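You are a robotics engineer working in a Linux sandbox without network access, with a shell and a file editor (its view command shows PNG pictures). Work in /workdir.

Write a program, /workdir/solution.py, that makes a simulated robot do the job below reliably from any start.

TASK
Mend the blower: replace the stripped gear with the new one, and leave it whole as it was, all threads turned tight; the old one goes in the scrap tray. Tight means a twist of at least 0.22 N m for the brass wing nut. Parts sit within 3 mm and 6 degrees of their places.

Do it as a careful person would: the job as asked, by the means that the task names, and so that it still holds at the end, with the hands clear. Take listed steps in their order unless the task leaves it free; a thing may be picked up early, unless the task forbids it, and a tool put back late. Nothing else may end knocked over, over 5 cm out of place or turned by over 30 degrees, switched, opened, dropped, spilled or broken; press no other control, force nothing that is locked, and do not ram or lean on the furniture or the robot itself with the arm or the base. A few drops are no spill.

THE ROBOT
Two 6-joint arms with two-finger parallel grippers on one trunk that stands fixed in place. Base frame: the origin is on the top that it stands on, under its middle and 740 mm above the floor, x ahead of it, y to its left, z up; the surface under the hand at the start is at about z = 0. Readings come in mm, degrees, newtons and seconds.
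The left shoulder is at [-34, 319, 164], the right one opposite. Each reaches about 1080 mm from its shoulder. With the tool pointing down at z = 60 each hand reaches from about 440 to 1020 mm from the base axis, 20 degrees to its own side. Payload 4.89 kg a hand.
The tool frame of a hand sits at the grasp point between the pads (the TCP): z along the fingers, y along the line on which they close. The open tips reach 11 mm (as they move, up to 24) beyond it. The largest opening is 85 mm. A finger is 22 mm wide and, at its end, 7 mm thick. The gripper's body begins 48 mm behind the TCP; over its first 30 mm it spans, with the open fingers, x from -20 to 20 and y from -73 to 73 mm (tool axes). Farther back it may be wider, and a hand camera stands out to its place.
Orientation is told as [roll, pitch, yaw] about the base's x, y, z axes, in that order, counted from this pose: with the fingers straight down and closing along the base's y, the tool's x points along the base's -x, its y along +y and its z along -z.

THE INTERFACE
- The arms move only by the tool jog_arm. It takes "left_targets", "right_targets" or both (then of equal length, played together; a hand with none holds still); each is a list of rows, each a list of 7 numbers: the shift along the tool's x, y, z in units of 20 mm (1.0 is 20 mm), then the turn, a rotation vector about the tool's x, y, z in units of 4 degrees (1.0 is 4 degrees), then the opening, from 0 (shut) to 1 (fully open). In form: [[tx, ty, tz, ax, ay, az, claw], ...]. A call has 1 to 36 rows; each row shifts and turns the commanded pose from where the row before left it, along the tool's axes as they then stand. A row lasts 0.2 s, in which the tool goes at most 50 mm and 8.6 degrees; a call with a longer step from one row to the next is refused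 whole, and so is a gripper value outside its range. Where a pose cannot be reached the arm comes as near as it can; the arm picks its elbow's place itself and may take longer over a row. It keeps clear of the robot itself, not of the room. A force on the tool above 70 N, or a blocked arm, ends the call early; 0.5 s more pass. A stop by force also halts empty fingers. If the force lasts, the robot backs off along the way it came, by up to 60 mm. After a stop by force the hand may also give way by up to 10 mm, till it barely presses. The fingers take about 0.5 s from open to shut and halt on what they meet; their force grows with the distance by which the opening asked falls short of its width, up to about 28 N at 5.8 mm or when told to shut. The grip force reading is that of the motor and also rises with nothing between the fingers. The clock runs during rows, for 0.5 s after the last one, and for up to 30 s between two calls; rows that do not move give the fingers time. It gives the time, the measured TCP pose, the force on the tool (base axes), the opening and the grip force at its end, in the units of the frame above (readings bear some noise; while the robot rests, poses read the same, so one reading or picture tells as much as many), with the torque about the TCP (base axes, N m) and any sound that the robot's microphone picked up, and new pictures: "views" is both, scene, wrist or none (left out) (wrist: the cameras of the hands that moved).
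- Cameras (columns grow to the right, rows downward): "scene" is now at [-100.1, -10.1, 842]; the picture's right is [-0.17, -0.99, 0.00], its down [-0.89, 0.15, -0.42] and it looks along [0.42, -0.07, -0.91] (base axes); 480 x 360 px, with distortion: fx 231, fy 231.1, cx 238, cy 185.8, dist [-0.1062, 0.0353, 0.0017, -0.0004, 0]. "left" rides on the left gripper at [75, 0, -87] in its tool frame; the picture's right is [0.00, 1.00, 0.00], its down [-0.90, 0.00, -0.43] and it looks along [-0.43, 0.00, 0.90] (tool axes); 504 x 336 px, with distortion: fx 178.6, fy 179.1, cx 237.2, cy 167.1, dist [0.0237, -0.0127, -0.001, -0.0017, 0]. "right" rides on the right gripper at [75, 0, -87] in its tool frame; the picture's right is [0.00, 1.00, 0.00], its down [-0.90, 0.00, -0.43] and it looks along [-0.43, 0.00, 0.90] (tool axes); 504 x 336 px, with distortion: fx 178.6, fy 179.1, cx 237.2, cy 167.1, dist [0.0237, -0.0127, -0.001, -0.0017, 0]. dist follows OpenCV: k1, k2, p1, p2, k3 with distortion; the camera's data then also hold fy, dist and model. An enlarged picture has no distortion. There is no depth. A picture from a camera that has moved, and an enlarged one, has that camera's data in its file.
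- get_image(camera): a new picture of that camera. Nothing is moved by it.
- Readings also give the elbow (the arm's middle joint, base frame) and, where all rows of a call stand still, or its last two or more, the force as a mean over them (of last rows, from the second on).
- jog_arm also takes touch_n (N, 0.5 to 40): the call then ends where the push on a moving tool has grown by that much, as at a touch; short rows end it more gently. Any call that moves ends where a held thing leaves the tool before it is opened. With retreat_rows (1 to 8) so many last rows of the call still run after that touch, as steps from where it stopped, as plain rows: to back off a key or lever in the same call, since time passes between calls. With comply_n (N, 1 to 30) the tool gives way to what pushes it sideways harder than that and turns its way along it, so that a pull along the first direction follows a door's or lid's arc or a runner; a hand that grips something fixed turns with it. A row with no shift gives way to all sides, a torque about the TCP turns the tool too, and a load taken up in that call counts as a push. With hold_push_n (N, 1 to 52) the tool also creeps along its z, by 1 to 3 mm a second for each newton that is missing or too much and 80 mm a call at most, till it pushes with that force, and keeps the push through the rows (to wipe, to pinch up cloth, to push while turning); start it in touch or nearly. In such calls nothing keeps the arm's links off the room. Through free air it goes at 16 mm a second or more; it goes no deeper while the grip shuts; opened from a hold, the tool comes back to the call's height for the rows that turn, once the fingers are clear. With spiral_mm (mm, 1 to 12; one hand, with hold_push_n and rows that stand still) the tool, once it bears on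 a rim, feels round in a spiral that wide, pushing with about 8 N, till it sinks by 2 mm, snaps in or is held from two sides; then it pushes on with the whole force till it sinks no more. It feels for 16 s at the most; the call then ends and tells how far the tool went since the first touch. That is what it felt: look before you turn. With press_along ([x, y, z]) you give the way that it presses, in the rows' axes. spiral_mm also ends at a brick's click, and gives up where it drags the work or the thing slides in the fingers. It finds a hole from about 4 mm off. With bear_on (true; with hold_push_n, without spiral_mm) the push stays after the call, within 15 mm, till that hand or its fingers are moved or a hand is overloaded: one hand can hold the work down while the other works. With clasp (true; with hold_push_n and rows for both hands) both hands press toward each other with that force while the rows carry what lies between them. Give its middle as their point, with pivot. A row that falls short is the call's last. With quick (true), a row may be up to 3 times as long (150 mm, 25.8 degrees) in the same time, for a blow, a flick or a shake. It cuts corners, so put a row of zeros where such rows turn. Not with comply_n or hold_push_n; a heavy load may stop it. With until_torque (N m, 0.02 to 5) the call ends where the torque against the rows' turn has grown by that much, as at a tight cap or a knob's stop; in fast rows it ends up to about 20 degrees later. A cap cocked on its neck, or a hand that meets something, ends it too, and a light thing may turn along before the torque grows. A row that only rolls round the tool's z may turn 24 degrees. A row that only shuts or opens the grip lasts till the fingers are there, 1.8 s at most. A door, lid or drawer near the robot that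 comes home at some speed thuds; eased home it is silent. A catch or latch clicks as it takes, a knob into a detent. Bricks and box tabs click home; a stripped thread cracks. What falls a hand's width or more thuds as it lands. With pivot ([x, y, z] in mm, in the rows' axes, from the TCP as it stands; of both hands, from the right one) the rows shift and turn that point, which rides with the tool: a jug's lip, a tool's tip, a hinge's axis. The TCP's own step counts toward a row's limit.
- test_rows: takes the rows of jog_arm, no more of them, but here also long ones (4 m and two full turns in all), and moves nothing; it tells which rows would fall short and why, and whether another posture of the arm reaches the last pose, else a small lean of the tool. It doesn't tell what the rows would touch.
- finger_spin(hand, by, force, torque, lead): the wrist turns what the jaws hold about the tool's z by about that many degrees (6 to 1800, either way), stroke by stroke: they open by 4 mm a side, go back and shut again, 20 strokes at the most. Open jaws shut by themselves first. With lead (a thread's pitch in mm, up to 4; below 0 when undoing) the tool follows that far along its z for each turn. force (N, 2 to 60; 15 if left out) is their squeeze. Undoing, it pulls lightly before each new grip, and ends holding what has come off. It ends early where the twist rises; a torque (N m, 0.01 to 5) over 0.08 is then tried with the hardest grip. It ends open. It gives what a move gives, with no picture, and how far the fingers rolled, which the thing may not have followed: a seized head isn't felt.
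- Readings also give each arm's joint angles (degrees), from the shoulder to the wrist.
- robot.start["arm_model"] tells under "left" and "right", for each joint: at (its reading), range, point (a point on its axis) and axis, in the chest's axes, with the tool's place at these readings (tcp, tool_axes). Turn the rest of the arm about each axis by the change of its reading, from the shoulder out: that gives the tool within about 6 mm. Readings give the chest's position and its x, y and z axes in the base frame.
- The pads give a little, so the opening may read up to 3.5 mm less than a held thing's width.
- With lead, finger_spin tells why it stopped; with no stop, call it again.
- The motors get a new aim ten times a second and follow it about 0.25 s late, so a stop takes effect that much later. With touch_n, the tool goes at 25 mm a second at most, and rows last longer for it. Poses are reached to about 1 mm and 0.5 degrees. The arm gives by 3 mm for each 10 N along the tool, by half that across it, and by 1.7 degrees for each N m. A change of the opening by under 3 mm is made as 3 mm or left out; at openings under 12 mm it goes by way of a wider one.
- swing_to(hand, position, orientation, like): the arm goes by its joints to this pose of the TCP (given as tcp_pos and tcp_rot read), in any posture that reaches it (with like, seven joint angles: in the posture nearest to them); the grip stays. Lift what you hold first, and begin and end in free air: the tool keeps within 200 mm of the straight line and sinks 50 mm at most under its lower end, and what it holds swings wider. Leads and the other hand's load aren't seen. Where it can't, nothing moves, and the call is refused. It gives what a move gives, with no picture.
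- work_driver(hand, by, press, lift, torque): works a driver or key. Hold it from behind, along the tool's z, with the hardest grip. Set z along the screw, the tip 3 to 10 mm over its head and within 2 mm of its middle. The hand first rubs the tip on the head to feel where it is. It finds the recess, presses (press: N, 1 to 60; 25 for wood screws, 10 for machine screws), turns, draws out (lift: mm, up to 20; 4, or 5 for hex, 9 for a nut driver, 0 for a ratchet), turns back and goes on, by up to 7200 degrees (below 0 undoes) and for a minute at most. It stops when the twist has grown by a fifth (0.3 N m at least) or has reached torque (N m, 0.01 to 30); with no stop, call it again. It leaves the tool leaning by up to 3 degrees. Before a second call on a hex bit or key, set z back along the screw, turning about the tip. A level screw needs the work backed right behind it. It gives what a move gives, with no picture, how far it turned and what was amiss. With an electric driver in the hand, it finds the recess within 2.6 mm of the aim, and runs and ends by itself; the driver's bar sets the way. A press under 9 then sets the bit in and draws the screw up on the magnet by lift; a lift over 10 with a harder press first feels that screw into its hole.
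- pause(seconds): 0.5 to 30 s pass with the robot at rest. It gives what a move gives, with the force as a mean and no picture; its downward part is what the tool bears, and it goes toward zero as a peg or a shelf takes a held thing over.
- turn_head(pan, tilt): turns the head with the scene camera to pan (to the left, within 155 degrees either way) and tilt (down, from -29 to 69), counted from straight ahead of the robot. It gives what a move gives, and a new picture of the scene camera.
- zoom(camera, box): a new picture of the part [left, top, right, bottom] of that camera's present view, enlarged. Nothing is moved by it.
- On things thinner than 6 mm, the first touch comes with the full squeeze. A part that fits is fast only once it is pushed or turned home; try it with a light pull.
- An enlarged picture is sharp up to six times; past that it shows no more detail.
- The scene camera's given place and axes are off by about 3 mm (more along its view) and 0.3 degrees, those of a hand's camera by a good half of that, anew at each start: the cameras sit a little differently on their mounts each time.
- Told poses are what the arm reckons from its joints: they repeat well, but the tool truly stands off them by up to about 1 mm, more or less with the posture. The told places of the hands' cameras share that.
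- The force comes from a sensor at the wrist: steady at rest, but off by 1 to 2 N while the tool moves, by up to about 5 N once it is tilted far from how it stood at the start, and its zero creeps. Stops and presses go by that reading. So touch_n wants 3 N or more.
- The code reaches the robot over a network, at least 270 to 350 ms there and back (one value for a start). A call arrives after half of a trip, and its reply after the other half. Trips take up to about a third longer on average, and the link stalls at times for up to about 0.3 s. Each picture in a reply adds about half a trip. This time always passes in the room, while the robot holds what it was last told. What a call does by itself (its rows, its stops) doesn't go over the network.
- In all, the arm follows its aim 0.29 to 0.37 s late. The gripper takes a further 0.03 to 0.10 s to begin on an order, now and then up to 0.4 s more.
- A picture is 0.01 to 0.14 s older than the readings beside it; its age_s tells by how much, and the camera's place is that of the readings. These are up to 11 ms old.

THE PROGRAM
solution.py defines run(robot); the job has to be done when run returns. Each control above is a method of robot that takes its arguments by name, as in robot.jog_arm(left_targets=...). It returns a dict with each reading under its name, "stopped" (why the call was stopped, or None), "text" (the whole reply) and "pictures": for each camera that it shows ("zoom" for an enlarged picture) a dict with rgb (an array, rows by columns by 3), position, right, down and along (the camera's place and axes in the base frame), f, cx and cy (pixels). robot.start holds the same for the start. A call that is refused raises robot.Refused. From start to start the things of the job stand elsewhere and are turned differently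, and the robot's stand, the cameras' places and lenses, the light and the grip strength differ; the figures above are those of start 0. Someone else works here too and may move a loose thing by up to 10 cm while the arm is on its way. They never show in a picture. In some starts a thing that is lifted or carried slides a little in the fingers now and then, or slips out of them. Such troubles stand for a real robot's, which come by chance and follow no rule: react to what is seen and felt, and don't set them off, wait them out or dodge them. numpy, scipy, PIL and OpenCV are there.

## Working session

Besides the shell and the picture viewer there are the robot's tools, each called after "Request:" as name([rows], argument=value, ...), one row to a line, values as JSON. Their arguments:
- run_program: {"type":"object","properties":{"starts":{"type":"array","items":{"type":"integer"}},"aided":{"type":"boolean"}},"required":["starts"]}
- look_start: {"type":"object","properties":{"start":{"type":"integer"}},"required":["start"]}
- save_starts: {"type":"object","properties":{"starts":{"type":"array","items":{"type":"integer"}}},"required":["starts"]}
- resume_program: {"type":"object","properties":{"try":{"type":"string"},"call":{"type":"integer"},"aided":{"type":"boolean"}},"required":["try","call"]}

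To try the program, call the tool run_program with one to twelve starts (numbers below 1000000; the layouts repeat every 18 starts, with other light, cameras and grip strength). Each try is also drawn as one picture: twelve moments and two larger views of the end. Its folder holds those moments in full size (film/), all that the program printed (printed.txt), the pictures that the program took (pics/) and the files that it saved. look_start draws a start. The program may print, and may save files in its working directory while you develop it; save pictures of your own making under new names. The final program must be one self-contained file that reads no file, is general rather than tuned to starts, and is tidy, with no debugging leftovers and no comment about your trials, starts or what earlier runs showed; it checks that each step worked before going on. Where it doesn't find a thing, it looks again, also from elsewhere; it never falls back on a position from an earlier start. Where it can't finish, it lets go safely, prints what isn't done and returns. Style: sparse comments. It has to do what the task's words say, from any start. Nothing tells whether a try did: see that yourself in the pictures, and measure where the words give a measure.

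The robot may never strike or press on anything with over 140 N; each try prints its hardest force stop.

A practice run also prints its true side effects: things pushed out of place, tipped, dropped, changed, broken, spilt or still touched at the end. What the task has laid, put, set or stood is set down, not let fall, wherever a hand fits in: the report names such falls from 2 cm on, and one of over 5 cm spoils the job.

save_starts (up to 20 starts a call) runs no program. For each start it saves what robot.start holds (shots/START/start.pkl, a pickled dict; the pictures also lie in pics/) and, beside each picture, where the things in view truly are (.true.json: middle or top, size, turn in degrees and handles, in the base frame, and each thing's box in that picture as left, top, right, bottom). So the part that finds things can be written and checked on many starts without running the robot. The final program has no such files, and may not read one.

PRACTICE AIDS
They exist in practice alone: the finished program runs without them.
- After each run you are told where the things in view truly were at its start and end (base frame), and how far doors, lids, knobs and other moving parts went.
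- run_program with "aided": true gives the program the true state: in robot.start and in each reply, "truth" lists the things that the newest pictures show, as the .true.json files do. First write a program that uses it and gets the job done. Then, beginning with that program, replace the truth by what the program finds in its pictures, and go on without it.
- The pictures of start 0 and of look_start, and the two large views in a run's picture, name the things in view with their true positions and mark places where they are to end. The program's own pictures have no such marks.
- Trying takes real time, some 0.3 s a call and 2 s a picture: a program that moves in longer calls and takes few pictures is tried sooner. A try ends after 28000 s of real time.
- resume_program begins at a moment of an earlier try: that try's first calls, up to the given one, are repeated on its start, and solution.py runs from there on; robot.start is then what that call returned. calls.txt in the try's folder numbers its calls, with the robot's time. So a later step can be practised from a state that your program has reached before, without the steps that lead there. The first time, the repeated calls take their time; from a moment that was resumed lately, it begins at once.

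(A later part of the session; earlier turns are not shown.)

```bash
cd /workdir && cat src/a_*.py src/b_*.py src/c_*.py src/d_*.py
```

```text
"""Replace the stripped gear of the forge blower and put the blower together again."""
import itertools

import cv2
import numpy as np
from scipy.spatial.distance import cdist
from scipy.spatial.transform import Rotation

# ---------------------------------------------------------------- frames (mm, degrees)

UP = np.array([0.0, 0.0, 1.0])
FLIP = np.diag([-1.0, 1.0, -1.0, 1.0])


def frame(x=0.0, y=0.0, z=0.0, yaw=0.0, pitch=0.0, roll=0.0):
    angles = np.radians([yaw, pitch, roll])
    (cy, cp, cr), (sy, sp, sr) = np.cos(angles), np.sin(angles)
    return np.array([[cy * cp, cy * sp * sr - sy * cr, cy * sp * cr + sy * sr, x],
                     [sy * cp, sy * sp * sr + cy * cr, sy * sp * cr - cy * sr, y],
                     [-sp, cp * sr, cp * cr, z],
                     [0, 0, 0, 1]])


def inv(T):
    out = np.eye(4)
    out[:3, :3] = T[:3, :3].T
    out[:3, 3] = -T[:3, :3].T @ T[:3, 3]
    return out


def apply(T, points):
    return np.asarray(points, float) @ T[:3, :3].T + T[:3, 3]


def nudged(T, step):
    """T shifted (mm) and turned (rotation vector, degrees) in its own axes."""
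    D = np.eye(4)
    D[:3, :3] = Rotation.from_rotvec(step[3:], degrees=True).as_matrix()
    D[:3, 3] = step[:3]
    return T @ D


def step_between(A, B):
    D = inv(A) @ B
    return np.r_[D[:3, 3], Rotation.from_matrix(D[:3, :3]).as_rotvec(degrees=True)]


def raised(T, dz):
    return frame(z=dz) @ T


def yaw_of(T):
    return float(np.degrees(np.arctan2(T[1, 0], T[0, 0])))


def tilt_of(T):
    return float(np.degrees(np.arccos(np.clip(T[2, 2], -1, 1))))


def wrap(angle, period=360.0):
    return (angle + period / 2) % period - period / 2


def norm(v):
    return float(np.linalg.norm(v))


def unit(v):
    return v / np.maximum(np.linalg.norm(v, axis=-1, keepdims=True), 1e-9)


# ---------------------------------------------------------------- shapes

def ring(r, z, x=0.0, y=0.0, n=24):
    a = np.arange(n) * 2 * np.pi / n
    return np.c_[x + r * np.cos(a), y + r * np.sin(a), np.full(n, float(z))]


def outline(x0, x1, y0, y1, z, r=0.0):
    """A rectangle with rounded corners."""
    points = []
    for k, (x, y) in enumerate([(x1 - r, y1 - r), (x0 + r, y1 - r), (x0 + r, y0 + r), (x1 - r, y0 + r)]):
        for a in np.radians(90 * k + (np.linspace(0, 90, 5) if r else np.zeros(1))):
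            points.append([x + r * np.cos(a), y + r * np.sin(a), z])
    return np.array(points)


class Shape:
    """Convex solids and drawn lines, with the edges that a camera can see of them."""

    def __init__(self):
        self.edges = np.zeros((0, 13))
        self.solids = []
        self.corners = np.zeros((0, 3))

    def _edges(self, a, b, n1, n2, crease):
        rows = np.c_[a, b, np.broadcast_to(n1, a.shape), np.broadcast_to(n2, a.shape), np.broadcast_to(crease, len(a))]
        self.edges = np.vstack([self.edges, rows])

    def solid(self, low, high, foot=True, top=True, sides=True):
        low, high = np.array(low, float), np.array(high, float)
        middle = (low.mean(0) + high.mean(0)) / 2
        low2, high2 = np.roll(low, -1, 0), np.roll(high, -1, 0)
        walls = unit(np.cross(low2 - low + high2 - high, high - low))
        walls *= np.sign(np.sum(walls * (low - middle), 1))[:, None]
        planes = [np.c_[walls, np.sum(walls * low, 1)]]
        for rim, rim2, drawn in ((low, low2, foot), (high, high2, top)):
            cap = unit(np.cross(rim, rim2).sum(0))
            cap *= np.sign(cap @ (rim[0] - middle))
            planes.append([[*cap, cap @ rim[0]]])
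            if drawn is not None:
                self._edges(rim, rim2, walls, cap, drawn)
        if sides:
            before = np.roll(walls, 1, 0)
            self._edges(low, high, walls, before, np.sum(walls * before, 1) < 0.8)
        self.solids.append(np.vstack(planes))
        self.corners = np.vstack([self.corners, low, high])
        return self

    def box(self, x0, x1, y0, y1, z0, z1, r=0.0, **drawn):
        return self.solid(outline(x0, x1, y0, y1, z0, r), outline(x0, x1, y0, y1, z1, r), **drawn)

    def round(self, r0, z0, r1, z1, x=0.0, y=0.0, **drawn):
        return self.solid(ring(r0, z0, x, y), ring(r1, z1, x, y), **drawn)

    def line(self, points, normal=UP, closed=True):
        points = np.array(points, float)
        ends = np.roll(points, -1, 0)
        n = len(points) - (not closed)
        self._edges(points[:n], ends[:n], np.array(normal, float), np.array(normal, float), True)
        self.corners = np.vstack([self.corners, points])
        return self

    def add(self, other, T=np.eye(4), drawn=True):
        R = T[:3, :3]
        if drawn:
            e = other.edges
            self._edges(apply(T, e[:, :3]), apply(T, e[:, 3:6]), e[:, 6:9] @ R.T, e[:, 9:12] @ R.T, e[:, 12])
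        for planes in other.solids:
            normals = planes[:, :3] @ R.T
            self.solids.append(np.c_[normals, planes[:, 3] + normals @ T[:3, 3]])
        self.corners = np.vstack([self.corners, apply(T, other.corners)])
        return self

    def hides(self, points, eye, grown=-0.25):
        hidden = np.zeros(len(points), bool)
        rays = eye - points
        for planes in self.solids:
            depth = planes[:, 3] + grown - points @ planes[:, :3].T
            slope = rays @ planes[:, :3].T
            t = depth / np.where(np.abs(slope) < 1e-9, 1e-9, slope)
            enter = np.where(slope <= -1e-9, t, 0).max(1)
            leave = np.where(slope > -1e-9, t, 1).min(1)
            hidden |= np.maximum(enter, 0) < np.minimum(leave, 1)
        return hidden

    def seen_from(self, eye, count):
        """About so many points on the edges that are in sight, and their directions."""
        e = self.edges
        to_eye = unit(eye - (e[:, :3] + e[:, 3:6]) / 2)
        f1, f2 = np.sum(e[:, 6:9] * to_eye, 1), np.sum(e[:, 9:12] * to_eye, 1)
        keep = (f1 * f2 < 0) | ((e[:, 12] > 0) & (np.maximum(f1, f2) > 0.05))
        a, d = e[keep, :3], e[keep, 3:6] - e[keep, :3]
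        if not keep.any():
            return a, d
        length = np.linalg.norm(np.cross(d, to_eye[keep]), axis=1)
        run = np.r_[0, np.cumsum(length)]
        at = (np.arange(count) + 0.5) / count * run[-1]
        k = np.clip(np.searchsorted(run, at) - 1, 0, len(a) - 1)
        points = a[k] + d[k] * ((at - run[k]) / length[k])[:, None]
        shown = ~self.hides(points, eye)
        return points[shown], unit(d[k])[shown]


# ---------------------------------------------------------------- the things of the job
# The blower's frame stands on the table under the stud, with x toward the crank's shaft.

SHAFT, PINION = 57.5, -37.5


def toothed(count, disc, tip, z0, z1, half):
    shape = Shape().round(disc, z0, disc, z1, foot=False, sides=False)
    side = np.array([[disc - 0.3, half], [tip - 2.2, 0.85 * half], [tip, 0.45]])
    plan = np.vstack([side * [1, -1], side[::-1]])
    tooth = Shape().solid(np.c_[plan, np.full(6, z0)], np.c_[plan, np.full(6, z1 - 1.2)], foot=False)
    for k in range(count):
        shape.add(tooth, frame(yaw=360 / count * k))
    return shape


def gear_shape():
    return toothed(18, 19.65, 24.73, 1, 12, 1.7).round(12.03, 12, 12.03, 25).line(ring(5.1, 25))


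def cover_shape():
    shape = Shape().box(-66, 106, -48, 48, 0, 4, 9, foot=False).box(-16.9, 72.6, -12.9, 12.9, 4, 20, 6.7)
    return shape.line(ring(4.6, 20)).line(ring(7.5, 20, SHAFT))


def nut_shape():
    x, z = np.array([[7, 2.5], [17.2, 6.2], [19.95, 12.7], [19.95, 21.2], [13.9, 21.2], [7, 13.6]]).T
    wing = Shape().solid(np.c_[x, np.full(6, -2.3), z], np.c_[x, np.full(6, 2.3), z])
    return Shape().round(9.7, 0, 7.57, 12.4).line(ring(4.2, 12.4)).add(wing).add(wing, frame(yaw=180))


def crank_shape():
    shape = Shape().box(-9.9, 9.9, -9.9, 9.9, 0, 17.65, 3.9).line(outline(-5.1, 5.1, -5.1, 5.1, 17.65))
    shape.box(9, 91.3, -6.8, 6.8, 8.85, 13.1)
    return shape.round(9.7, 13.1, 11.3, 53, 83.4, top=False).round(11.3, 53, 8.1, 62, 83.4, foot=None)


def walls(x0, x1, y0, y1, z0, z1, thick):
    shape = Shape().box(x0, x0 + thick, y0 + 4, y1 - 4, z0, z1).box(x1 - thick, x1, y0 + 4, y1 - 4, z0, z1)
    return shape.box(x0 + 4, x1 - 4, y0, y0 + thick, z0, z1).box(x0 + 4, x1 - 4, y1 - thick, y1, z0, z1)


def tray_shape():
    shape = Shape().add(walls(-63.5, 63.5, -48.5, 48.5, 0, 22.5, 3).box(-62, 62, -47, 47, 0, 3), drawn=False)
    return shape.line(outline(-65, 65, -50, 50, 23.2, 8)).line(outline(-64, 64, -49, 49, 1, 8))


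def leaflet_shape():
    face = np.array([[0, -210, 1], [0, 210, 1], [134, 210, 265], [134, -210, 265]])
    return Shape().line(face, normal=(-0.89, 0, 0.45))


def housing_shape(covered):
    shape = Shape().box(SHAFT - 4.46, SHAFT + 4.46, -4.46, 4.46, 124.6, 139.5, foot=None, top=False)
    shape.line(outline(SHAFT - 3.15, SHAFT + 3.15, -3.15, 3.15, 140.7)).round(6.9, 75, 6.9, 124.6, SHAFT, foot=None)
    shape.round(4, 53, 4, 114.5, foot=None, top=False).line(ring(3.15, 116))
    if not covered:
        shape.add(walls(-65, 105, -47, 47, 52, 81, 5), drawn=False).line(outline(-64.9, 104.9, -47.3, 47.3, 82, 8.2))
        shape.round(12.2, 66, 12.2, 75.2, SHAFT).round(9.05, 66, 9.05, 79, PINION).line(ring(4.4, 79, PINION))
    return shape


def fan_shape():
    mouth = ring(23, 0)[:, [2, 0, 1]] + [-143, 64.4, 23.3]
    shape = Shape().round(71, 0, 71, 45, -33.6, -3.3, foot=False, top=False, sides=False)
    return shape.solid(mouth, mouth + [103, 0, 0], top=None)


def fingertip(gap):
    """How far the tips reach beyond the TCP."""
    return 11 + 57.15 * (np.sqrt(1 - ((gap / 2 - 5.2) / 57.15) ** 2) - 0.757)


def gripper_shape(gap):
    """What the gripper hides from its camera, in the tool's frame."""
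    tip = fingertip(gap)
    finger = Shape().box(-11, 11, gap / 2, gap / 2 + 7, tip - 38, tip)
    finger.solid(outline(-8, 8, gap / 2 + 5, gap / 2 + 14, tip - 15), outline(-14, 14, gap / 2 + 2, gap / 2 + 24, tip - 44))
    finger.solid(outline(-14, 14, gap / 2 + 2, gap / 2 + 30, tip - 42), outline(-20, 20, 5, 73, -70))
    return Shape().box(-38, 38, -42, 42, -140, -62).add(finger).add(finger, frame(yaw=180))


class Thing:
    """Something that stands on the table; boxes (x0, x1, y0, y1, z0, z1) enclose it."""

    def __init__(self, name, shape, boxes, colour=None, period=360):
        self.name, self.shape, self.colour, self.period = name, shape, colour, period
        self.boxes = np.array(boxes, float)
        self.corners = np.array([c for box in self.boxes for c in itertools.product(box[:2], box[2:4], box[4:])])
        self.middle = (self.corners.min(0) + self.corners.max(0)) / 2
        self.radius = np.linalg.norm((self.corners - self.middle)[:, :2], axis=1).max()
        self.rest = np.eye(4)
        self.pose = None

    def distances(self, balls):
        local = apply(inv(self.pose), balls[:, :3])[:, None]
        outside = np.maximum(self.boxes[:, 0::2] - local, local - self.boxes[:, 1::2])
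        return np.linalg.norm(np.maximum(outside, 0), axis=2).min(1) - balls[:, 3]

    def alike(self, pose):
        return [pose @ frame(yaw=yaw) for yaw in range(0, 360, self.period)]


class Part(Thing):
    """A part of the blower: where it is set on, how far it slides on, and where it is gripped."""

    def __init__(self, *thing, seat, draw, grip, width, opening, turns, balls, rest=np.eye(4)):
        super().__init__(*thing)
        self.seat, self.draw, self.rest = seat, draw, rest
        self.grip, self.width, self.opening, self.turns, self.balls = grip, width, opening, turns, balls

    def grasp(self, turn, lean=0.0):
        """The tool's pose in the part's frame."""
        tips = raised(frame(*self.grip, yaw=turn, pitch=lean), 11 * abs(np.sin(np.radians(lean))))
        return tips @ FLIP @ frame(z=-fingertip(self.width))


class Blower(Thing):
    """The housing, with the parts that are on it now and their poses in its frame."""

    def __init__(self, parts):
        super().__init__('blower', None, [[-105, 38, -75, 90, 0, 46], [-143, -40, 41, 88, 0, 47], [-4, 4, -4, 4, 0, 116],
                                          [-66, 106, -48, 48, 0, 83], [50, 65, -7, 7, 0, 141]], 'green')
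        self.parts, self.rough = parts, None
        self.update()

    def update(self):
        covered = any(part.name == 'cover' for part in self.parts)
        self.shape = housing_shape(covered)
        for part, local in self.parts.items():
            if not (covered and 'gear' in part.name):
                self.shape.add(part.shape, local)
            if self.pose is not None:
                part.pose = self.pose @ local
        self.rough = fan_shape().add(self.shape)
        if covered:
            self.rough.add(Shape().box(-64, 104, -46, 46, 46, 82, 8), drawn=False)


def chain(a, b, radius, n):
    """Balls (x, y, z, r) in a row, standing for something long."""
    return np.c_[np.linspace(a, b, n), np.full(n, float(radius))]


def make_leaflet():
    return Thing('leaflet', leaflet_shape(), [[z / 2, 195, -210, 210, 0, z + 22] for z in range(0, 265, 22)])


def make_tray():
    return Thing('scrap tray', tray_shape(), [[-65, 65, -50, 50, 0, 24]], 'red', 180)


def make_gear(name):
    return Part(name, gear_shape(), [[-23, 23, -23, 23, 0, 25]], 'gold', 20, seat=frame(z=54), draw=62, grip=(0, 0, 14),
                width=24, opening=42, turns=range(0, 360, 20), balls=np.c_[ring(14, 12, n=6), np.full(6, 12)])


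def make_cover():
    return Part('cover', cover_shape(), [[-66, 106, -48, 48, 0, 4], [-17, 73, -13, 13, 4, 20]], 'green', 360,
                seat=frame(z=82), draw=59, grip=(24, 0, 6.5), width=26, opening=47, turns=(0, 180),
                balls=np.vstack([chain([-52, y, 8], [92, y, 8], 18, 6) for y in (-32, 32)]))


def make_nut():
    return Part('wing nut', nut_shape(), [[-21, 21, -9, 9, 0, 21]], 'gold', 180, seat=frame(z=110), draw=6,
                grip=(0, 0, 4.5), width=41.6, opening=52, turns=(90, 270), balls=chain([-12, 0, 11], [12, 0, 11], 11, 2))


def make_crank():
    return Part('crank', crank_shape(), [[-10, 92, -10, 10, 0, 18], [72, 95, -12, 12, 0, 62]], None, 360,
                seat=frame(SHAFT, 0, 124.7), draw=16, grip=(0, 0, 2.5), width=19.9, opening=44, turns=(0, 180),
                balls=np.vstack([chain([0, 0, 11], [84, 0, 11], 12, 6), chain([84, 0, 30], [84, 0, 52], 13, 2)]),
                rest=frame(z=0.8, pitch=5.3))


# ---------------------------------------------------------------- the arms' geometry

UPPER, FORE, WRIST, ASIDE, TOOL = 425.0, 392.0, 100.0, 134.0, 242.1
JOINTS = np.array([[-165, 165], [-90, 107], [20, 161], [-60, 265], [-172, 172]])
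MAST = np.vstack([chain([0, 0, 0], [0, 0, 170], 48, 4), chain([-25, 0, 200], [-190, 0, 850], 35, 12),
                  chain([-110, -30, 850], [-110, 30, 850], 60, 2)])
HAND = np.vstack([chain([0, -42, -64], [0, 42, -64], 30, 3), chain([0, 0, -100], [0, 0, -262], 45, 5),
                  [[78, 0, -98, 30]]])
NO_LOAD = np.zeros((0, 4))


def finger_balls(gap):
    return np.array([[x, side * (gap / 2 + y), z, r] for side in (-1, 1)
                     for x, y, z, r in ((-6, 3.5, 17, 6), (6, 3.5, 17, 6), (0, 4, 0, 12), (0, 10, -25, 16))])


class Linkage:
    """One arm in its elbow-up posture. The left arm is the mirror image of the right."""

    def __init__(self, base):
        self.base = np.array(base, float)
        self.side = -np.sign(base[1])
        self.mirror = np.diag([1.0, self.side, 1.0, 1.0])
        self.foot = chain([*base[:2], 20], self.base, 72, 4)

    def local(self, T):
        return self.mirror @ frame(*-self.base) @ T @ self.mirror

    def polar(self, T):
        """Swing of the arm, the wrist's distance and height, the tool's lean (2) and its roll."""
        L = self.local(T)
        centre = L[:3, 3] - TOOL * L[:3, 2]
        radius = max(np.hypot(*centre[:2]), ASIDE + 1e-3)
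        swing = wrap(np.degrees(np.arctan2(centre[1], centre[0]) - np.arcsin(ASIDE / radius)))
        R = (frame(yaw=-swing) @ L @ FLIP)[:3, :3]
        sideways, forward, turn = Rotation.from_matrix(R).as_euler('XYZ', degrees=True)[[0, 1, 2]]
        return np.array([swing, np.sqrt(radius ** 2 - ASIDE ** 2), centre[2], sideways, forward, -turn])

    def pose(self, polar):
        swing, out, height, sideways, forward, roll = polar
        lean = frame(roll=sideways) @ frame(pitch=forward) @ frame(yaw=-roll)
        L = frame(yaw=swing) @ frame(out, ASIDE, height) @ lean @ FLIP @ frame(z=TOOL)
        return frame(*self.base) @ self.mirror @ L @ self.mirror

    def links(self, polar):
        """Balls round the links from the shoulder to the wrist, or None out of reach."""
        swing, out, height, sideways, forward, roll = polar
        down = -(frame(roll=sideways) @ frame(pitch=forward))[:3, 2]
        ahead = unit(np.cross(down, [0, 1, 0]))
        centre = np.array([out, ASIDE, height])
        wrist = centre - WRIST * ahead
        span = np.hypot(wrist[0], wrist[2])
        bend = (span ** 2 - UPPER ** 2 - FORE ** 2) / (2 * UPPER * FORE)
        if abs(bend) >= 1:
            return None
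        bend = np.arccos(bend)
        rise = np.arctan2(wrist[0], wrist[2]) - np.arctan2(FORE * np.sin(bend), UPPER + FORE * np.cos(bend))
        angles = np.r_[swing, np.degrees([rise, bend, rise + bend + np.arctan2(ahead[2], ahead[0])]), roll]
        if np.any(angles < JOINTS[:, 0]) or np.any(angles > JOINTS[:, 1]):
            return None
        elbow, y = UPPER * np.array([np.sin(rise), 0, np.cos(rise)]), np.array([0, 1.0, 0])
        wrist = wrist * [1, 0, 1]
        balls = np.vstack([chain(60 * y, 152 * y, 62, 3), chain(138 * y, elbow + 138 * y, 54, 8)[1:],
                           chain(elbow + 150 * y, elbow, 60, 3), chain(elbow, wrist, 42, 9)[1:],
                           chain(wrist + 45 * y, wrist + ASIDE * y, 44, 2),
                           chain(wrist + ASIDE * y - 18 * ahead, centre, 44, 3)])
        balls[:, :3] = apply(frame(*self.base) @ self.mirror @ frame(yaw=swing), balls[:, :3])
        return balls


def carried(T, balls):
    return np.c_[apply(T, balls[:, :3]), balls[:, 3]]


def room_between(a, b):
    return float((cdist(a[:, :3], b[:, :3]) - a[:, None, 3] - b[None, :, 3]).min())
```

```bash
cd /workdir && cat src/e_*.py src/f_*.py
```

```text
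# ---------------------------------------------------------------- finding shapes in pictures

class Picture:
    """A picture with its camera. mount is the camera's correction, shared by all its pictures."""

    def __init__(self, data, mount=np.zeros(6), screen=None):
        self.rgb, self.mount, self.screen = data['rgb'], mount, screen
        self.told = frame(*data['position'])
        self.told[:3, :3] = Rotation.from_matrix(np.c_[data['right'], data['down'], data['along']]).as_matrix()
        self.focal = np.array([data['f'], data.get('fy', data['f'])])
        self.centre = np.array([data['cx'], data['cy']])
        self.lens = data.get('dist', [0] * 5)
        self.size = np.array(self.rgb.shape[1::-1])
        log = np.log(self.rgb.astype(np.float32) + 15)
        layers = [log.mean(2), 1.5 * (log[..., 0] - log[..., 1]), 1.2 * (log[..., 2] - log[..., 1])]
        self.layers = cv2.GaussianBlur(np.dstack(layers), (0, 0), 0.9)

    @property
    def eye(self):
        return nudged(self.told, self.mount)

    def pixels(self, points, eye=None):
        local = apply(inv(self.eye if eye is None else eye), points)
        x, y = (np.clip(local[..., k] / np.maximum(local[..., 2], 1.0), -2.0, 2.0) for k in (0, 1))
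        k1, k2, p1, p2 = self.lens[:4]
        r2 = x * x + y * y
        radial = 1 + k1 * r2 + k2 * r2 * r2
        bent = np.stack([x * radial + 2 * p1 * x * y + p2 * (r2 + 2 * x * x),
                         y * radial + p1 * (r2 + 2 * y * y) + 2 * p2 * x * y], -1)
        return bent * self.focal + self.centre

    def shows(self, pixels, border=4):
        return np.all((pixels > border) & (pixels < self.size - 1 - border), axis=-1)

    def scale(self, point):
        """Pixels to a millimetre there."""
        return self.focal[0] / max(apply(inv(self.eye), point)[2], 1.0)

    def trace(self, shape, pose, count, screened=True):
        """Points (in the shape's frame) on the edges in sight, with their pixels and the edges' normals."""
        eye = self.eye[:3, 3]
        points, along = shape.seen_from(apply(inv(pose), eye), count)
        pixels = self.pixels(apply(pose, points))
        tangent = unit(self.pixels(apply(pose, points + 0.1 * along)) - pixels)
        keep = np.ones(len(points), bool)
        if screened:
            keep = self.shows(pixels)
            if self.screen is not None:
                keep &= ~self.screen.hides(apply(pose, points), eye, grown=1.2)
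        return points[keep], pixels[keep], tangent[keep] @ [[0, -1], [1, 0]]

    def crossings(self, pixels, normals, reach):
        """Where edges lie along the normals, and how plain they are (0 to 1)."""
        steps = np.arange(-reach - 2, reach + 3)
        line = pixels[:, None] + normals[:, None] * steps[None, :, None]
        profile = 0
        for aside in (-2, 0, 2):
            at = (line + aside * (normals @ [[0, 1], [-1, 0]])[:, None]).astype(np.float32)
            profile = profile + cv2.remap(self.layers, at, None, cv2.INTER_LINEAR, borderMode=cv2.BORDER_REPLICATE)
        slope = np.linalg.norm(profile[:, 2:] - profile[:, :-2], axis=2) / 6
        a, b, c = slope[:, :-2], slope[:, 1:-1], slope[:, 2:]
        peak = (b > a) & (b >= c)
        return steps[2:-2] + peak * 0.5 * (a - c) / np.minimum(a - 2 * b + c, -1e-9), peak * plainness(b)

    def edge_maps(self, spread):
        """For each of eight directions, how much nearer an edge is than in the surroundings."""
        dx, dy = (cv2.Sobel(self.layers, cv2.CV_32F, *order, ksize=3) / 8 for order in ((1, 0), (0, 1)))
        xx, yy, xy = (dx * dx).sum(2), (dy * dy).sum(2), (dx * dy).sum(2)
        angle, slope = 0.5 * np.arctan2(2 * xy, xx - yy), np.sqrt(xx + yy)
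        u, v = np.meshgrid(*(np.arange(n, dtype=np.float32) for n in self.size))
        edge = plainness(slope)
        for side in (-1, 1):
            edge *= slope >= cv2.remap(slope, u + side * np.cos(angle), v + side * np.sin(angle), cv2.INTER_LINEAR)
        maps = []
        for k in range(8):
            one = (edge * np.cos(angle - k * np.pi / 8) ** 12).astype(np.float32)
            near = np.minimum(cv2.GaussianBlur(one, (0, 0), spread) * 2.5 * spread, 1)
            maps.append(near - 0.7 * cv2.GaussianBlur(near, (0, 0), 3 * spread + 4))
        return np.array(maps)


def plainness(slope):
    return slope ** 2 / (slope ** 2 + 0.015 ** 2) * np.minimum(1, (slope / 0.06) ** 0.3)


def evidence(picture, shape, pose):
    """The share of the shape's edges that the picture shows at this pose, beyond what chance gives."""
    _, pixels, normals = picture.trace(shape, pose, 400)
    if len(pixels) < 40:
        return 0.0
    slack = max(1.0, 0.3 * picture.scale(apply(pose, shape.corners.mean(0))))
    offsets, weights = picture.crossings(pixels, normals, int(9 * slack))
    hits = [(weights * np.exp(-0.5 * (offsets / slack - k) ** 2)).max(1).mean() for k in (0, -7, -4, 4, 7)]
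    return float(hits[0] - np.mean(hits[1:]))


def fit(views, pose, doubt, start=2.0, about=np.eye(4), mount_doubt=None):
    """Lay the shapes' edges onto those in the pictures; views are pairs of a picture and a shape.

    doubt: how far (3 mm, 3 degrees) the pose may be off, along the axes of about (in the shape's frame).
    start: how far (mm) the edges may be off at first. With mount_doubt the camera's mount is found too.
    """
    spread = np.r_[doubt, mount_doubt if mount_doubt is not None else []]
    mount, first = views[0][0].mount, views[0][0].mount.copy()
    prior, x = np.diag(1 / spread ** 2), np.zeros(len(spread))

    def placed(values):
        return nudged(pose @ about, values[:6]) @ inv(about)

    def project(picture, points, values):
        eye = nudged(picture.told, first + values[6:]) if mount_doubt is not None else None
        return picture.pixels(apply(placed(values), points), eye)

    scale = np.mean([p.scale(apply(pose, s.corners.mean(0))) for p, s in views])
    last = max(1.1, 0.22 * scale)
    for slack in np.r_[np.geomspace(np.clip(start * scale, 2 * last, 14), last, 7), last]:
        slopes, offsets, weights = [], [], []
        for picture, shape in views:
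            points, pixels, normals = picture.trace(shape, placed(x), 450)
            if len(points) < 10:
                continue
            moved = [project(picture, points, x + 0.01 * e) - pixels for e in np.eye(len(x))]
            slopes.append(np.sum(np.array(moved) * normals, 2).T / 0.01)
            offset, weight = picture.crossings(pixels, normals, int(3 * slack) + 1)
            offsets.append(offset)
            weights.append(weight)
        if not slopes:
            break
        J, offsets, weights = np.vstack(slopes), np.vstack(offsets), np.vstack(weights)
        step = np.zeros(len(x))
        for _ in range(6):
            share = weights * np.exp(-0.5 * ((offsets - (J @ step)[:, None]) / slack) ** 2)
            total = share.sum(1)
            aim = (share * offsets).sum(1) / np.maximum(total, 1e-9)
            JW = J.T * (total / (total + 0.15) * np.minimum(share.max(1) + 0.2, 1)) / (4 * slack ** 2)
            step = np.linalg.solve(JW @ J + prior, JW @ aim - prior @ x)
        x = x + step
        if mount_doubt is not None:
            mount[:] = first + x[6:]
    return placed(x)


ON_TABLE = np.array([8, 8, 0.3, 0.1, 0.1, 10])


def grid(centre, reach, step):
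    axis = np.arange(-int(reach / step), int(reach / step) + 1) * step
    spots = np.stack(np.meshgrid(axis, axis), -1).reshape(-1, 2)
    return spots[np.linalg.norm(spots, axis=1) <= reach + 1e-6] + np.asarray(centre)[:2]


def search(picture, shape, spots, step, yaws, rest=np.eye(4), tries=4):
    """The pose on the table that the picture bears out best, and its evidence."""
    middle = np.r_[spots.mean(0), shape.corners[:, 2].mean()]
    maps = picture.edge_maps(max(1.2, 0.6 * step * picture.scale(middle)))
    shifts = np.c_[spots, np.zeros(len(spots))]
    patch = np.unique(np.round((spots - middle[:2]) / 90), axis=0, return_inverse=True)[1].ravel()
    scores = np.zeros((len(yaws), len(spots)))
    for (i, yaw), k in itertools.product(enumerate(yaws), range(patch.max() + 1)):
        centre = shifts[patch == k].mean(0)
        pose = frame(*centre, yaw) @ rest
        points, _, normals = picture.trace(shape, pose, 160, screened=False)
        pixels = picture.pixels(apply(pose, points) - centre + shifts[patch == k][:, None])
        inside = picture.shows(pixels, 1)
        u, v = (np.round(pixels).astype(int) * inside[..., None]).transpose(2, 0, 1)
        turn = np.round(np.arctan2(normals[:, 1], normals[:, 0]) / np.pi * 8).astype(int) % 8
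        scores[i, patch == k] = (maps[turn, v, u] * inside).sum(1) / max(len(points), 1)
    found = []
    for _ in range(tries):
        i, k = np.unravel_index(scores.argmax(), scores.shape)
        pose = fit([(picture, shape)], frame(*spots[k], 0, yaws[i]) @ rest, ON_TABLE, 0.7 * step, about=inv(rest))
        found.append((evidence(picture, shape, pose), pose))
        alike = np.abs(wrap(np.asarray(yaws) - yaws[i])) < 15
        scores[np.ix_(alike, np.linalg.norm(spots - spots[k], axis=1) < 2.5 * step)] = -1
    return max(found, key=lambda f: f[0])[::-1]


# ---------------------------------------------------------------- the table

CELL = 4.0
CELLS = np.stack(np.meshgrid(np.arange(-260, 900, CELL), np.arange(-860, 860, CELL), indexing='ij'), -1)
MIDDLE = (np.abs(CELLS[..., 0] - 250) < 180) & (np.abs(CELLS[..., 1]) < 480)


def disc(radius):
    return cv2.getStructuringElement(cv2.MORPH_ELLIPSE, (2 * int(radius / CELL) + 1,) * 2)


def cell_of(points):
    index = np.round((np.asarray(points)[..., :2] - CELLS[0, 0]) / CELL).astype(int)
    return tuple(np.moveaxis(np.clip(index, 0, np.array(CELLS.shape[:2]) - 1), -1, 0))


def tints(picture, z):
    """The picture laid over the table's cells, as masks for the colours that matter."""
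    pixels = picture.pixels(np.dstack([CELLS, np.full(CELLS.shape[:2], z)]))
    rgb = cv2.remap(cv2.GaussianBlur(picture.rgb.astype(np.float32), (0, 0), 0.7), pixels.astype(np.float32), None,
                    cv2.INTER_LINEAR)
    seen = picture.shows(pixels, 1)
    red, green, blue = np.log(cv2.GaussianBlur(rgb, (0, 0), 0.8) + 3).transpose(2, 0, 1)
    # Sun and shade change the warmth of a colour, but hardly its leaning to green.
    warmth, greenness = red - blue, green - 0.52 * red - 0.48 * blue
    usual = seen & MIDDLE if np.sum(seen & MIDDLE) > 500 else seen
    shade = np.percentile(warmth[usual], 25)
    greenness -= np.median(greenness[usual])
    glare = (rgb.max(2) > 240) & (green - blue > 0.02)
    return {'table': seen & ((cv2.GaussianBlur(greenness, (0, 0), 1.3) > -0.02) & (warmth > -0.2) | glare),
            'green': seen & (greenness > 0.012) & (red - green < shade / 2 - 0.11) & (warmth > -0.22),
            'red': seen & (greenness < -0.18) & (warmth > 0.2),
            'gold': seen & (greenness > -0.07) & (warmth > np.median(warmth[usual]) + 0.28)}


def patches(mask, least):
    """The cells of each patch with at least that area (mm2), the largest first."""
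    count, labels, stats, _ = cv2.connectedComponentsWithStats(cv2.morphologyEx(np.uint8(mask), cv2.MORPH_CLOSE, disc(8)))
    areas = stats[:, cv2.CC_STAT_AREA] * CELL ** 2
    return [labels == k for k in sorted(range(1, count), key=lambda k: -areas[k]) if areas[k] >= least]


class Table:
    """Where the table is seen to be, and where the hands may go low. The balls hide some of it."""

    def __init__(self, picture, balls):
        masks = tints(picture, 0)
        top = patches(cv2.morphologyEx(np.uint8(masks['table'] | masks['red']), cv2.MORPH_OPEN, disc(26)), 0)[0]
        for hole in patches(~top, 0):
            top |= hole & (hole.sum() * CELL ** 2 < 30000)
        eye, hidden = picture.eye[:3, 3], np.zeros(top.shape, np.uint8)
        for *centre, radius in balls[balls[:, 2] < 450]:
            grown = eye[2] / (eye[2] - centre[2])
            cv2.circle(hidden, [int(k) for k in cell_of(eye + (centre - eye) * grown)[::-1]],
                       int((radius + 30) * grown / CELL), 1, -1)
        self.top = top
        self.inside = self.depth(top)
        self.open = self.depth(cv2.morphologyEx(np.uint8(top) | hidden, cv2.MORPH_CLOSE, disc(40)) > 0)

    @staticmethod
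    def depth(mask):
        inner, outer = (cv2.distanceTransform(np.uint8(m), cv2.DIST_L2, 5) for m in (mask, ~mask))
        return (inner - outer) * CELL

    def room(self, balls):
        """Anything not seen to be table may stand as high as a leaflet."""
        aside = self.open[cell_of(balls)] - balls[:, 3] + 20
        return float(np.maximum(aside, balls[:, 2] - balls[:, 3] - 275).min())


# ---------------------------------------------------------------- talking to the robot

class Stuck(Exception):
    """A step can't be done as planned."""


class Link:
    """Makes the robot's calls and keeps the newest readings."""

    def __init__(self, robot):
        self.robot, self.readings = robot, robot.start

    def __call__(self, control, **arguments):
        try:
            reply = getattr(self.robot, control)(**arguments)
        except self.robot.Refused as refusal:
            raise Stuck(f'{control} was refused: {refusal}')
        if 'left_tcp_pos' in reply:
            self.readings = reply
        return reply

    def zoom(self, camera, whole, points, margin, screen=None):
        """An enlarged picture of the points, given the camera's whole view."""
        pixels = whole.pixels(points)
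        pad = margin * whole.scale(np.mean(points, axis=0))
        low, high = np.clip(pixels.min(0) - pad, 0, whole.size), np.clip(pixels.max(0) + pad, 0, whole.size)
        size = whole.size * np.clip(np.max((high - low) / whole.size), 1 / 6, 0.8)
        corner = np.clip((low + high - size) / 2, 0, whole.size - size)
        reply = self('zoom', camera=camera, box=[int(v) for v in (*corner, *(corner + size))])
        return Picture(reply['pictures']['zoom'], whole.mount, screen)


class Arm(Linkage):
    PARK = np.array([45.0, 100, 763, 0, 0, 0])

    def __init__(self, name, link):
        start = link.readings
        super().__init__(np.add(start['arm_model'][name]['point'][0], start['chest position']))
        self.name, self.link = name, link
        self.opening = 85.0
        self.held, self.hold = None, None
        self.camera = Picture(start['pictures'][name], np.zeros(6))
        self.bracket = inv(self.at) @ self.camera.told
        self.calibrated = False

    def reading(self, what):
        return np.array(self.link.readings[f'{self.name}_{what}'], float)

    @property
    def at(self):
        return frame(*self.reading('tcp_pos'), *self.reading('tcp_rot')[::-1]) @ FLIP

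    @property
    def gap(self):
        return float(self.reading('finger_gap'))

    @property
    def load(self):
        return carried(self.hold, self.held.balls) if self.held else NO_LOAD

    def fold(self):
        """Draw the hand up over the shoulder, which stays as it is."""
        swing = float(self.reading('joint angles')[0])
        T = self.pose([swing, *self.PARK[1:]]) @ FLIP
        self.link('swing_to', hand=self.name, position=T[:3, 3].tolist(), orientation=[0, 0, yaw_of(T)],
                  like=[swing, -20, 0, 42, 22, 90, 0])

    def row(self, step=np.zeros(6)):
        return [*(float(v) for v in np.asarray(step) / [20, 20, 20, 4, 4, 4]), self.opening / 85]

    def steps(self, way, pace, turn=8.0):
        """Poses along a way (of polar places), at most pace mm and turn degrees apart."""
        poses = [self.pose(way[0])]
        for a, b in zip(way, way[1:]):
            probe = [self.pose(a + (b - a) * t) for t in np.linspace(0, 1, 9)]
            moves = np.array([step_between(p, q) for p, q in zip(probe, probe[1:])])
            longest = np.linalg.norm(moves.reshape(-1, 2, 3), axis=2).max(0) * 8
            count = int(np.ceil(max(longest[0] / pace, longest[1] / turn) - 1e-3))
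            poses += [self.pose(a + (b - a) * (k + 1) / count) for k in range(count)]
        return poses

    def rows(self, way, pace, turn=8.0):
        poses = self.steps(way, pace, turn)
        return [self.row(step_between(a, b)) for a, b in zip(poses, poses[1:])] or [self.row()]

    def jog(self, rows, **options):
        """Run the rows; tells why they stopped early, if they did."""
        for first in range(0, len(rows), 36):
            reply = self.link('jog_arm', **{f'{self.name}_targets': rows[first:first + 36]}, **options)
            if reply['stopped']:
                return reply['stopped']
            if 'out of reach' in reply['text']:
                raise Stuck(f'the {self.name} hand fell short')
        return None

    def can(self, way):
        for pace in (60, 120, 240):
            rows = self.rows(way, pace, pace / 4)
            if len(rows) <= 36:
                return 'fall short' not in self.link('test_rows', **{f'{self.name}_targets': rows})['text']
        return False

    def move(self, *goals, pace=30.0, turn=6.0, **options):
        return self.jog(self.rows([self.polar(T) for T in (self.at, *goals)], pace, turn), **options)

    def settle(self, goal, within=0.35):
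        for _ in range(3):
            off = step_between(self.at, goal)
            if norm(off[:3]) < within and norm(off[3:]) < within:
                break
            self.move(goal, pace=max(1.0, norm(off[:3]) / 5), turn=max(1.0, norm(off[3:]) / 5))

    def rise(self, dz, **options):
        return self.move(raised(self.at, dz), **options)

    def grip(self, opening):
        self.opening = opening
        self.jog([self.row()])

    def rest(self):
        """The force on the tool, standing still."""
        self.jog([self.row()] * 2)
        return self.reading('ft_force')

    def look(self, points, margin, screen):
        self.camera.told = self.at @ self.bracket
        screen.add(gripper_shape(self.gap), self.at, drawn=False)
        return self.link.zoom(self.name, self.camera, points, margin, screen)
```

```bash
cd /workdir && cat src/g_*.py src/h_*.py
```

```text
# ---------------------------------------------------------------- keeping clear

class Space:
    """Finds poses and ways that keep an arm clear of the robot and of the things on the table."""

    def __init__(self, arms, things):
        self.arms, self.things, self.table = arms, things, None
        self.parked = {}

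    def other(self, arm):
        return self.arms[arm is self.arms[0]]

    def note_parked(self, arm):
        self.parked[arm] = np.vstack([arm.links(arm.polar(arm.at)), arm.foot, carried(arm.at, HAND),
                                      carried(arm.at, finger_balls(85))])

    def rooms(self, arm, polar, gap, load, skipped=None, touched=()):
        """What is left of the margins: four on the robot, one for each thing, and the table's last."""
        rooms = np.full(len(self.things) + 5, 1000.0)
        links = arm.links(polar)
        if links is None:
            return -rooms
        T = arm.pose(polar)
        hand, fingers, load = (carried(T, balls) for balls in (HAND, finger_balls(gap), load))
        body, own = np.vstack([links, hand, fingers, load]), np.vstack([links[:10], arm.foot])
        rooms[:4] = (min(room_between(hand, own), room_between(links[-7:], arm.foot)) - 32,
                     room_between(np.vstack([fingers, load]), own) - 20,
                     room_between(body, MAST) - 15, room_between(body, self.parked[self.other(arm)]) - 25)
        for k, thing in enumerate(self.things, 4):
            if thing.pose is None or thing is skipped:
                continue
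            if thing not in touched:
                rooms[k] = thing.distances(body).min() - 5
            elif thing.distances(np.vstack([links, hand])).min() < 0:
                rooms[k] = -1
        if self.table:
            rooms[-1] = self.table.room(body)
        return rooms

    def strain(self, arm, T, gap, load=NO_LOAD, skipped=None, touched=()):
        """How ill the pose suits the arm; infinite where it can't be taken."""
        polar = arm.polar(T)
        rooms = self.rooms(arm, polar, gap, load, skipped, touched)
        if rooms[:-1].min() < 0:
            return np.inf
        stretched = arm.links(polar + [0, 25, 0, 0, 0, 0]) is None
        return np.clip(30 - rooms, 0, 60).sum() / 2 + 40 * stretched + (polar[5] / 45) ** 2

    def vantage(self, arm, point, height, roll=0.0):
        """A pose at that height from which the hand's camera sees the point, or None."""
        best, found = np.inf, None
        for spot in sorted(grid(point, 200, 50), key=lambda s: norm(s - point[:2])):
            polar = arm.polar(frame(*spot, height) @ FLIP)
            for turned in (0, 30, -30, 60, -60):
                cost = norm(spot - point[:2]) / 2 + abs(turned) / 2
                if cost < best:
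                    T = arm.pose([*polar[:5], roll + turned])
                    cost += self.strain(arm, T, arm.gap if arm.held else 85, arm.load, arm.held)
                    if cost < best:
                        best, found = cost, T
        return found

    @staticmethod
    def ways(arm, start, goal):
        def lifted(polar, z, out=None):
            polar = np.array([polar[0], out or polar[1], max(polar[2], z + TOOL - arm.base[2]), *polar[3:]])
            while arm.links(polar) is None and polar[1] > 400:
                polar[1] -= 20
            return polar

        yield [start, goal]
        for z in (130, 180, 240, 330, 430):
            yield [start, lifted(start, z), lifted(goal, z), goal]
        for z, out in itertools.product((130, 240, 330, 430), (420, 600, 320)):
            yield [start, lifted(start, z), lifted(start, z, out), lifted(goal, z, out), lifted(goal, z), goal]

    def routes(self, arm, goal):
        """Ways to the polar goal that keep clear, those with ample room first."""
        start = arm.polar(arm.at)
        state = (arm.gap if arm.held else max(arm.gap, arm.opening), arm.load, arm.held)
        first, last = self.rooms(arm, start, *state), self.rooms(arm, goal, *state)
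        least = np.minimum(0, np.minimum(first, last) - 1)
        ample = np.r_[[4] * 4, [22] * len(self.things), 0]
        narrow = []
        for way in self.ways(arm, start, goal) if last[0] > -1000 else ():
            places, run = [start], [0.0]
            for a, b in zip(way, way[1:]):
                length = norm((b - a) * [np.radians(max(a[1], b[1]) + 100), 1, 1, 3, 3, 1.5])
                count = int(np.ceil(length / 20))
                places += [a + (b - a) * (k + 1) / count for k in range(count)]
                run += [run[-1] + length * (k + 1) / count for k in range(count)]
            lack = 0.0
            for place, gone in zip(places, run):
                rooms = self.rooms(arm, place, *state)
                if np.any(rooms[:-1] < least[:-1]) or rooms[0] <= -1000:
                    break
                wanted = np.minimum(ample, np.minimum(first + 0.3 * gone, last + 0.3 * (run[-1] - gone)))
                lack = max(lack, (wanted - rooms)[:-1].max(), (wanted[-1] - rooms[-1] - 20) / 4)
            else:
                if lack < 3:
                    yield way
                else:
                    narrow.append((lack + run[-1] / 300, way))
        yield from (way for _, way in sorted(narrow, key=lambda item: item[0]))

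    def go(self, arm, goal, pace=30.0):
        """Move along a clear way to the goal, a pose or a polar place."""
        polar = arm.polar(goal) if goal.ndim == 2 else goal
        for way in itertools.islice(self.routes(arm, polar), 6):
            if arm.can(way):
                print('  go', arm.name, np.round(arm.pose(polar)[:3, 3]), np.round(polar), len(way), round(max(w[2] for w in way) - 78))  #dbg
                stopped = arm.jog(arm.rows(way, pace))
                if stopped:
                    raise Stuck(f'the {arm.name} arm was stopped on its way: {stopped}')
                return
            print('  refused way', [np.round(w) for w in way])  #dbg
        raise Stuck(f'no clear way for the {arm.name} arm')

    def park(self, arm):
        start = arm.polar(arm.at)
        for swing in (arm.PARK[0], (arm.PARK[0] + start[0]) / 2, start[0]):
            goal = np.r_[swing, arm.PARK[1:]]
            if norm(goal - start) < 12:
                break
            if next(self.routes(arm, goal), None):
                self.go(arm, goal, pace=45)
                break
        else:
            raise Stuck(f'no clear way to park the {arm.name} arm')
        self.note_parked(arm)

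    def free_spots(self, arm, part, shared):
        """Places on the table to lay the part's middle, the roomiest first. Shared ones suit both arms."""
        cells = CELLS[::5, ::5].reshape(-1, 2)
        points = np.c_[cells, np.full(len(cells), 10.0), np.zeros(len(cells))]
        free = [thing.distances(points) for thing in self.things if thing.pose is not None and thing is not part]
        free = np.min([*free, self.table.inside[cell_of(cells)] - 15], axis=0) - part.radius
        score = np.minimum(free, 75) - 0.04 * np.linalg.norm(cells - arm.at[:2, 3], axis=1)
        for one in self.arms:
            away = np.linalg.norm(cells - one.base[:2], axis=1)
            score -= np.maximum(0, np.maximum(480 - away, away - 780)) * (0.6 if one is arm or shared else 0.05)
        score[free < 10] = -np.inf
        while score.max() > -np.inf:
            spot = cells[score.argmax()]
            yield spot
            score[np.linalg.norm(cells - spot, axis=1) < 50] = -np.inf


# ---------------------------------------------------------------- knowing where things are

class Gone(Stuck):
    """A thing isn't where it was last seen."""

    def __init__(self, thing):
        super().__init__(f'the {thing.name} is not where it was')
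        self.thing = thing


class Bench:
    """The robot at its table, and what it has seen there."""

    LIKELY, SURE = 0.17, 0.27

    def __init__(self, robot):
        self.link = Link(robot)
        self.arms = [Arm(name, self.link) for name in ('left', 'right')]
        self.arm = None
        self.old, self.new = make_gear('stripped gear'), make_gear('new gear')
        self.cover, self.nut, self.crank = make_cover(), make_nut(), make_crank()
        self.tray, self.leaflet = make_tray(), make_leaflet()
        self.blower = Blower({self.old: self.old.seat, self.cover: self.cover.seat, self.nut: frame(z=102),
                              self.crank: self.crank.seat @ frame(pitch=3)})
        self.things = [self.blower, self.tray, self.leaflet, self.new, self.old, self.cover, self.nut, self.crank]
        self.space = Space(self.arms, self.things)

    def place(self, thing, pose):
        thing.pose = pose
        self.blower.update()

    def use(self, arm):
        """Only one arm works at a time; the other is parked."""
        if self.arm and self.arm is not arm:
            self.space.park(self.arm)
        self.arm = arm

    def standing(self, but):
        """The things that stand by themselves."""
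        held = self.arm and self.arm.held
        return [thing for thing in self.things
                if thing.pose is not None and thing not in (but, held) and thing not in self.blower.parts]

    def screen(self, thing):
        """What may hide the thing."""
        shape, held = Shape(), self.arm and self.arm.held
        if held is not thing and thing not in self.blower.parts:
            for other in self.standing(thing):
                shape.add(self.blower.rough if other is self.blower else other.shape, other.pose, drawn=False)
            if held:
                shape.add(held.shape, self.arm.at @ self.arm.hold, drawn=False)
        return shape

    def look(self, thing, pose, margin):
        return self.arm.look(apply(pose, thing.shape.corners), margin, self.screen(thing))

    def overview(self, pan=0):
        self.use(None)
        return Picture(self.link('turn_head', pan=pan, tilt=66)['pictures']['scene'], np.zeros(6))

    def survey(self):
        for arm in self.arms:
            arm.fold()
            self.space.note_parked(arm)
        self.find(self.blower)
        for arm in self.arms:
            self.space.park(arm)
        whole = self.overview()
        blower = carried(self.blower.pose, np.array([[-34, 0, 30, 60], [50, 0, 70, 50], [140, 0, 150, 10]]))
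        self.space.table = Table(whole, np.vstack([*self.space.parked.values(), MAST, blower]))
        self.find_leaflet(whole)
        for thing in (self.tray, self.new):
            self.find(thing, whole)

    def find_leaflet(self, whole):
        table = self.space.table
        corners = cv2.boxPoints(cv2.minAreaRect(cv2.findNonZero(np.uint8(table.top))))
        within = Table.depth(cv2.fillConvexPoly(np.zeros(table.top.shape, np.uint8), np.int32(corners), 1) > 0)
        spots = CELLS[::3, ::3][((within > 130) & (table.inside < 90) & (CELLS[..., 0] > 150))[::3, ::3]]
        pose, score = search(whole, self.leaflet.shape, spots, 12, range(-90, 91, 5), tries=8)
        print('leaflet', np.round(pose[:2, 3]), round(yaw_of(pose)), round(score, 2))  #dbg
        if score > self.LIKELY:
            self.leaflet.pose = pose

    def tiles(self):
        cells = CELLS[::45, ::45].reshape(-1, 2)
        if not self.space.table:
            return list(CELLS[::45, ::45][MIDDLE[::45, ::45]])
        return sorted(cells[self.space.table.open[cell_of(cells)] > -40], key=lambda cell: norm(cell - [300, 0]))

    def from_above(self, centre):
        """Bring a hand's camera over the place; gives its whole view, or None."""
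        for arm in sorted(self.arms, key=lambda arm: arm is not self.arm):
            pose = self.space.vantage(arm, centre, 290)
            if pose is not None and not (self.arm and self.arm.held and arm is not self.arm):
                self.use(arm)
                arm.opening = 0 if arm.held else 85
                self.space.go(arm, pose)
                return Picture(self.link('get_image', camera=arm.name)['pictures'][arm.name], arm.camera.mount)
        return None

    def lookouts(self, thing, whole):
        """Whole views in which to look for the thing, each with places to comb."""
        if thing.pose is not None:
            last = apply(thing.pose, thing.middle)[:2]
            yield self.from_above(last), [last]
        if not (self.arm and self.arm.held):
            yield whole or self.overview(), []
            if self.blower.pose is not None:
                yield self.from_above(self.blower.pose[:2, 3]), []
            yield self.overview(), self.tiles()
            for pan in (30, -30):
                yield self.overview(pan), []
        for tile in self.tiles() if self.space.table else ():
            yield self.from_above(tile), [tile]

    def find(self, thing, whole=None):
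        """Look for the thing on the table, from one place after another."""
        shape = self.blower.rough if thing is self.blower else thing.shape
        step = 8 if thing is self.blower else 4 if thing.radius > 50 else 3
        yaws = np.arange(0, thing.period, 5 if thing.period < 90 else 8)
        for view, places in self.lookouts(thing, whole):
            if view is None:
                continue
            leads = []
            if thing.colour:
                mask = tints(view, thing.middle[2])[thing.colour] & self.vacant(thing, CELLS)
                leads = [CELLS[patch].mean(0) for patch in patches(mask, thing.radius ** 2 / 10)[:3]]
            for centre, reach in [(lead, 15 + 0.6 * thing.radius) for lead in leads] + [(p, 128) for p in places]:
                spots = grid(centre, reach + norm(thing.middle[:2]), step)
                spots = spots[self.vacant(thing, spots)]
                if not len(spots):
                    continue
                camera = self.arm.name if self.arm else 'scene'
                screen = self.screen(thing)
                if self.arm:
                    screen.add(gripper_shape(self.arm.gap), self.arm.at, drawn=False)
                area = np.vstack([ring(reach + thing.radius, z, *centre, n=8) for z in (0, thing.middle[2])])
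                pose, score = search(self.link.zoom(camera, view, area, 0, screen), shape, spots, step, yaws, thing.rest)
                print('find', thing.name, camera, np.round(centre), round(reach), '->', np.round(pose[:2, 3]), round(yaw_of(pose)), round(score, 2))  #dbg
                if score > self.SURE:
                    return self.place(thing, pose)
        raise Stuck(f'the {thing.name} is nowhere to be seen')

    def vacant(self, thing, spots):
        """Which of the spots are on the table and not taken by something else."""
        flat = spots.reshape(-1, 2)
        free = np.ones(len(flat), bool)
        if self.space.table:
            free &= self.space.table.open[cell_of(flat)] > -30
        for other in self.standing(thing):
            free &= other.distances(np.c_[flat, np.full(len(flat), 10.0), np.zeros(len(flat))]) > 3
        return free.reshape(spots.shape[:-1])

    def sight(self, thing, reach=0):
        """Measure the thing with the working hand's camera; it may be off by reach. Gives the picture."""
        picture = self.look(thing, thing.pose, reach + 8)
        pose = thing.pose
        if reach:
            step = 1.5 + thing.radius / 80
            yaws = yaw_of(pose) + np.array([0, -5, 5, -10, 10][:3 if thing.radius > 70 else 5])
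            pose, _ = search(picture, thing.shape, grid(pose[:2, 3], reach, step), step, yaws, thing.rest)
        pose = fit([(picture, thing.shape)], pose, [3, 3, 0.3, 0.15, 0.15, 4], about=inv(thing.rest))
        score = evidence(picture, thing.shape, pose)
        print('  sight', thing.name, step_between(thing.pose, pose), round(score, 2))  #dbg
        if score < self.LIKELY:
            raise Gone(thing)
        self.place(thing, pose)
        return picture

    def calibrate(self, thing):
        """Find how the hand's camera sits on its mount, from views of the thing at several rolls."""
        arm, pictures, seen = self.arm, [], []
        top = thing.shape.corners[:, 2].max()
        arm.opening = 85
        for roll, above in ((-100, 45), (0, 95), (100, 45)):
            pose = self.space.vantage(arm, apply(thing.pose, thing.shape.corners.mean(0)), max(top + above, 60 + above), roll)
            if pose is not None:
                self.space.go(arm, pose)
                pictures.append(self.sight(thing, 20))
                seen.append(thing.pose[:2, 3])
        if len(pictures) > 1:
            slopes = np.vstack([np.c_[np.eye(2), -picture.told[:2, :3]] for picture in pictures])
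            prior = np.c_[np.zeros((3, 2)), 0.1 * np.eye(3)]
            found = np.linalg.lstsq(np.vstack([slopes, prior]), np.r_[np.ravel(seen), np.zeros(3)], rcond=None)[0]
            arm.camera.mount[:3] += found[2:]
            pose = frame(*(found[:2] - seen[-1])) @ thing.pose
            for start in (3.0, 1.0):
                pose = fit([(picture, thing.shape) for picture in pictures], pose, [3, 3, 0.1, 0.1, 0.1, 3], start,
                           inv(thing.rest), mount_doubt=[3, 3, 3, 0.25, 0.25, 0.25])
            self.place(thing, pose)
            print('mount', arm.name, arm.camera.mount, [round(evidence(p, thing.shape, pose), 2) for p in pictures], pose[:3, 3], round(yaw_of(pose), 2), round(tilt_of(pose), 2))  #dbg
        arm.calibrated = True

    def sight_on_blower(self, part, turned=0):
        """Measure a part that sits on the blower; it may be turned by that much."""
        pose = part.pose
        picture = self.look(part, pose, 12)
        if turned:
            yaws = yaw_of(pose) + np.arange(-turned, turned + 1, 5)
            pose, _ = search(picture, part.shape, grid(pose[:2, 3], 1, 1), 1.5, yaws, frame(z=pose[2, 3]))
            pose[:2, 3] = part.pose[:2, 3]
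        pose = fit([(picture, part.shape)], pose, [0.3, 0.3, 3, 1.5, 1.5, 4])
        score = evidence(picture, part.shape, pose)
        print('  on blower', part.name, step_between(self.blower.pose @ part.seat, pose), round(score, 2))  #dbg
        return inv(self.blower.pose) @ pose, score

    def sight_held(self):
        """Measure how the part sits in the fingers."""
        arm, part = self.arm, self.arm.held
        if abs(arm.gap - part.width) > 3:
            raise Stuck(f'the {part.name} has slipped')
        pose = arm.at @ arm.hold
        picture = self.look(part, pose, 8)
        before = evidence(picture, part.shape, pose)  #dbg
        pose = fit([(picture, part.shape)], pose, [2, 0.4, 2, 0.5, 3, 1.5], 2.5, inv(arm.hold))
        score = evidence(picture, part.shape, pose)
        print('  held', part.name, step_between(arm.at, pose @ inv(arm.hold)), round(before, 2), round(score, 2))  #dbg
        arm.hold = inv(arm.at) @ pose
```

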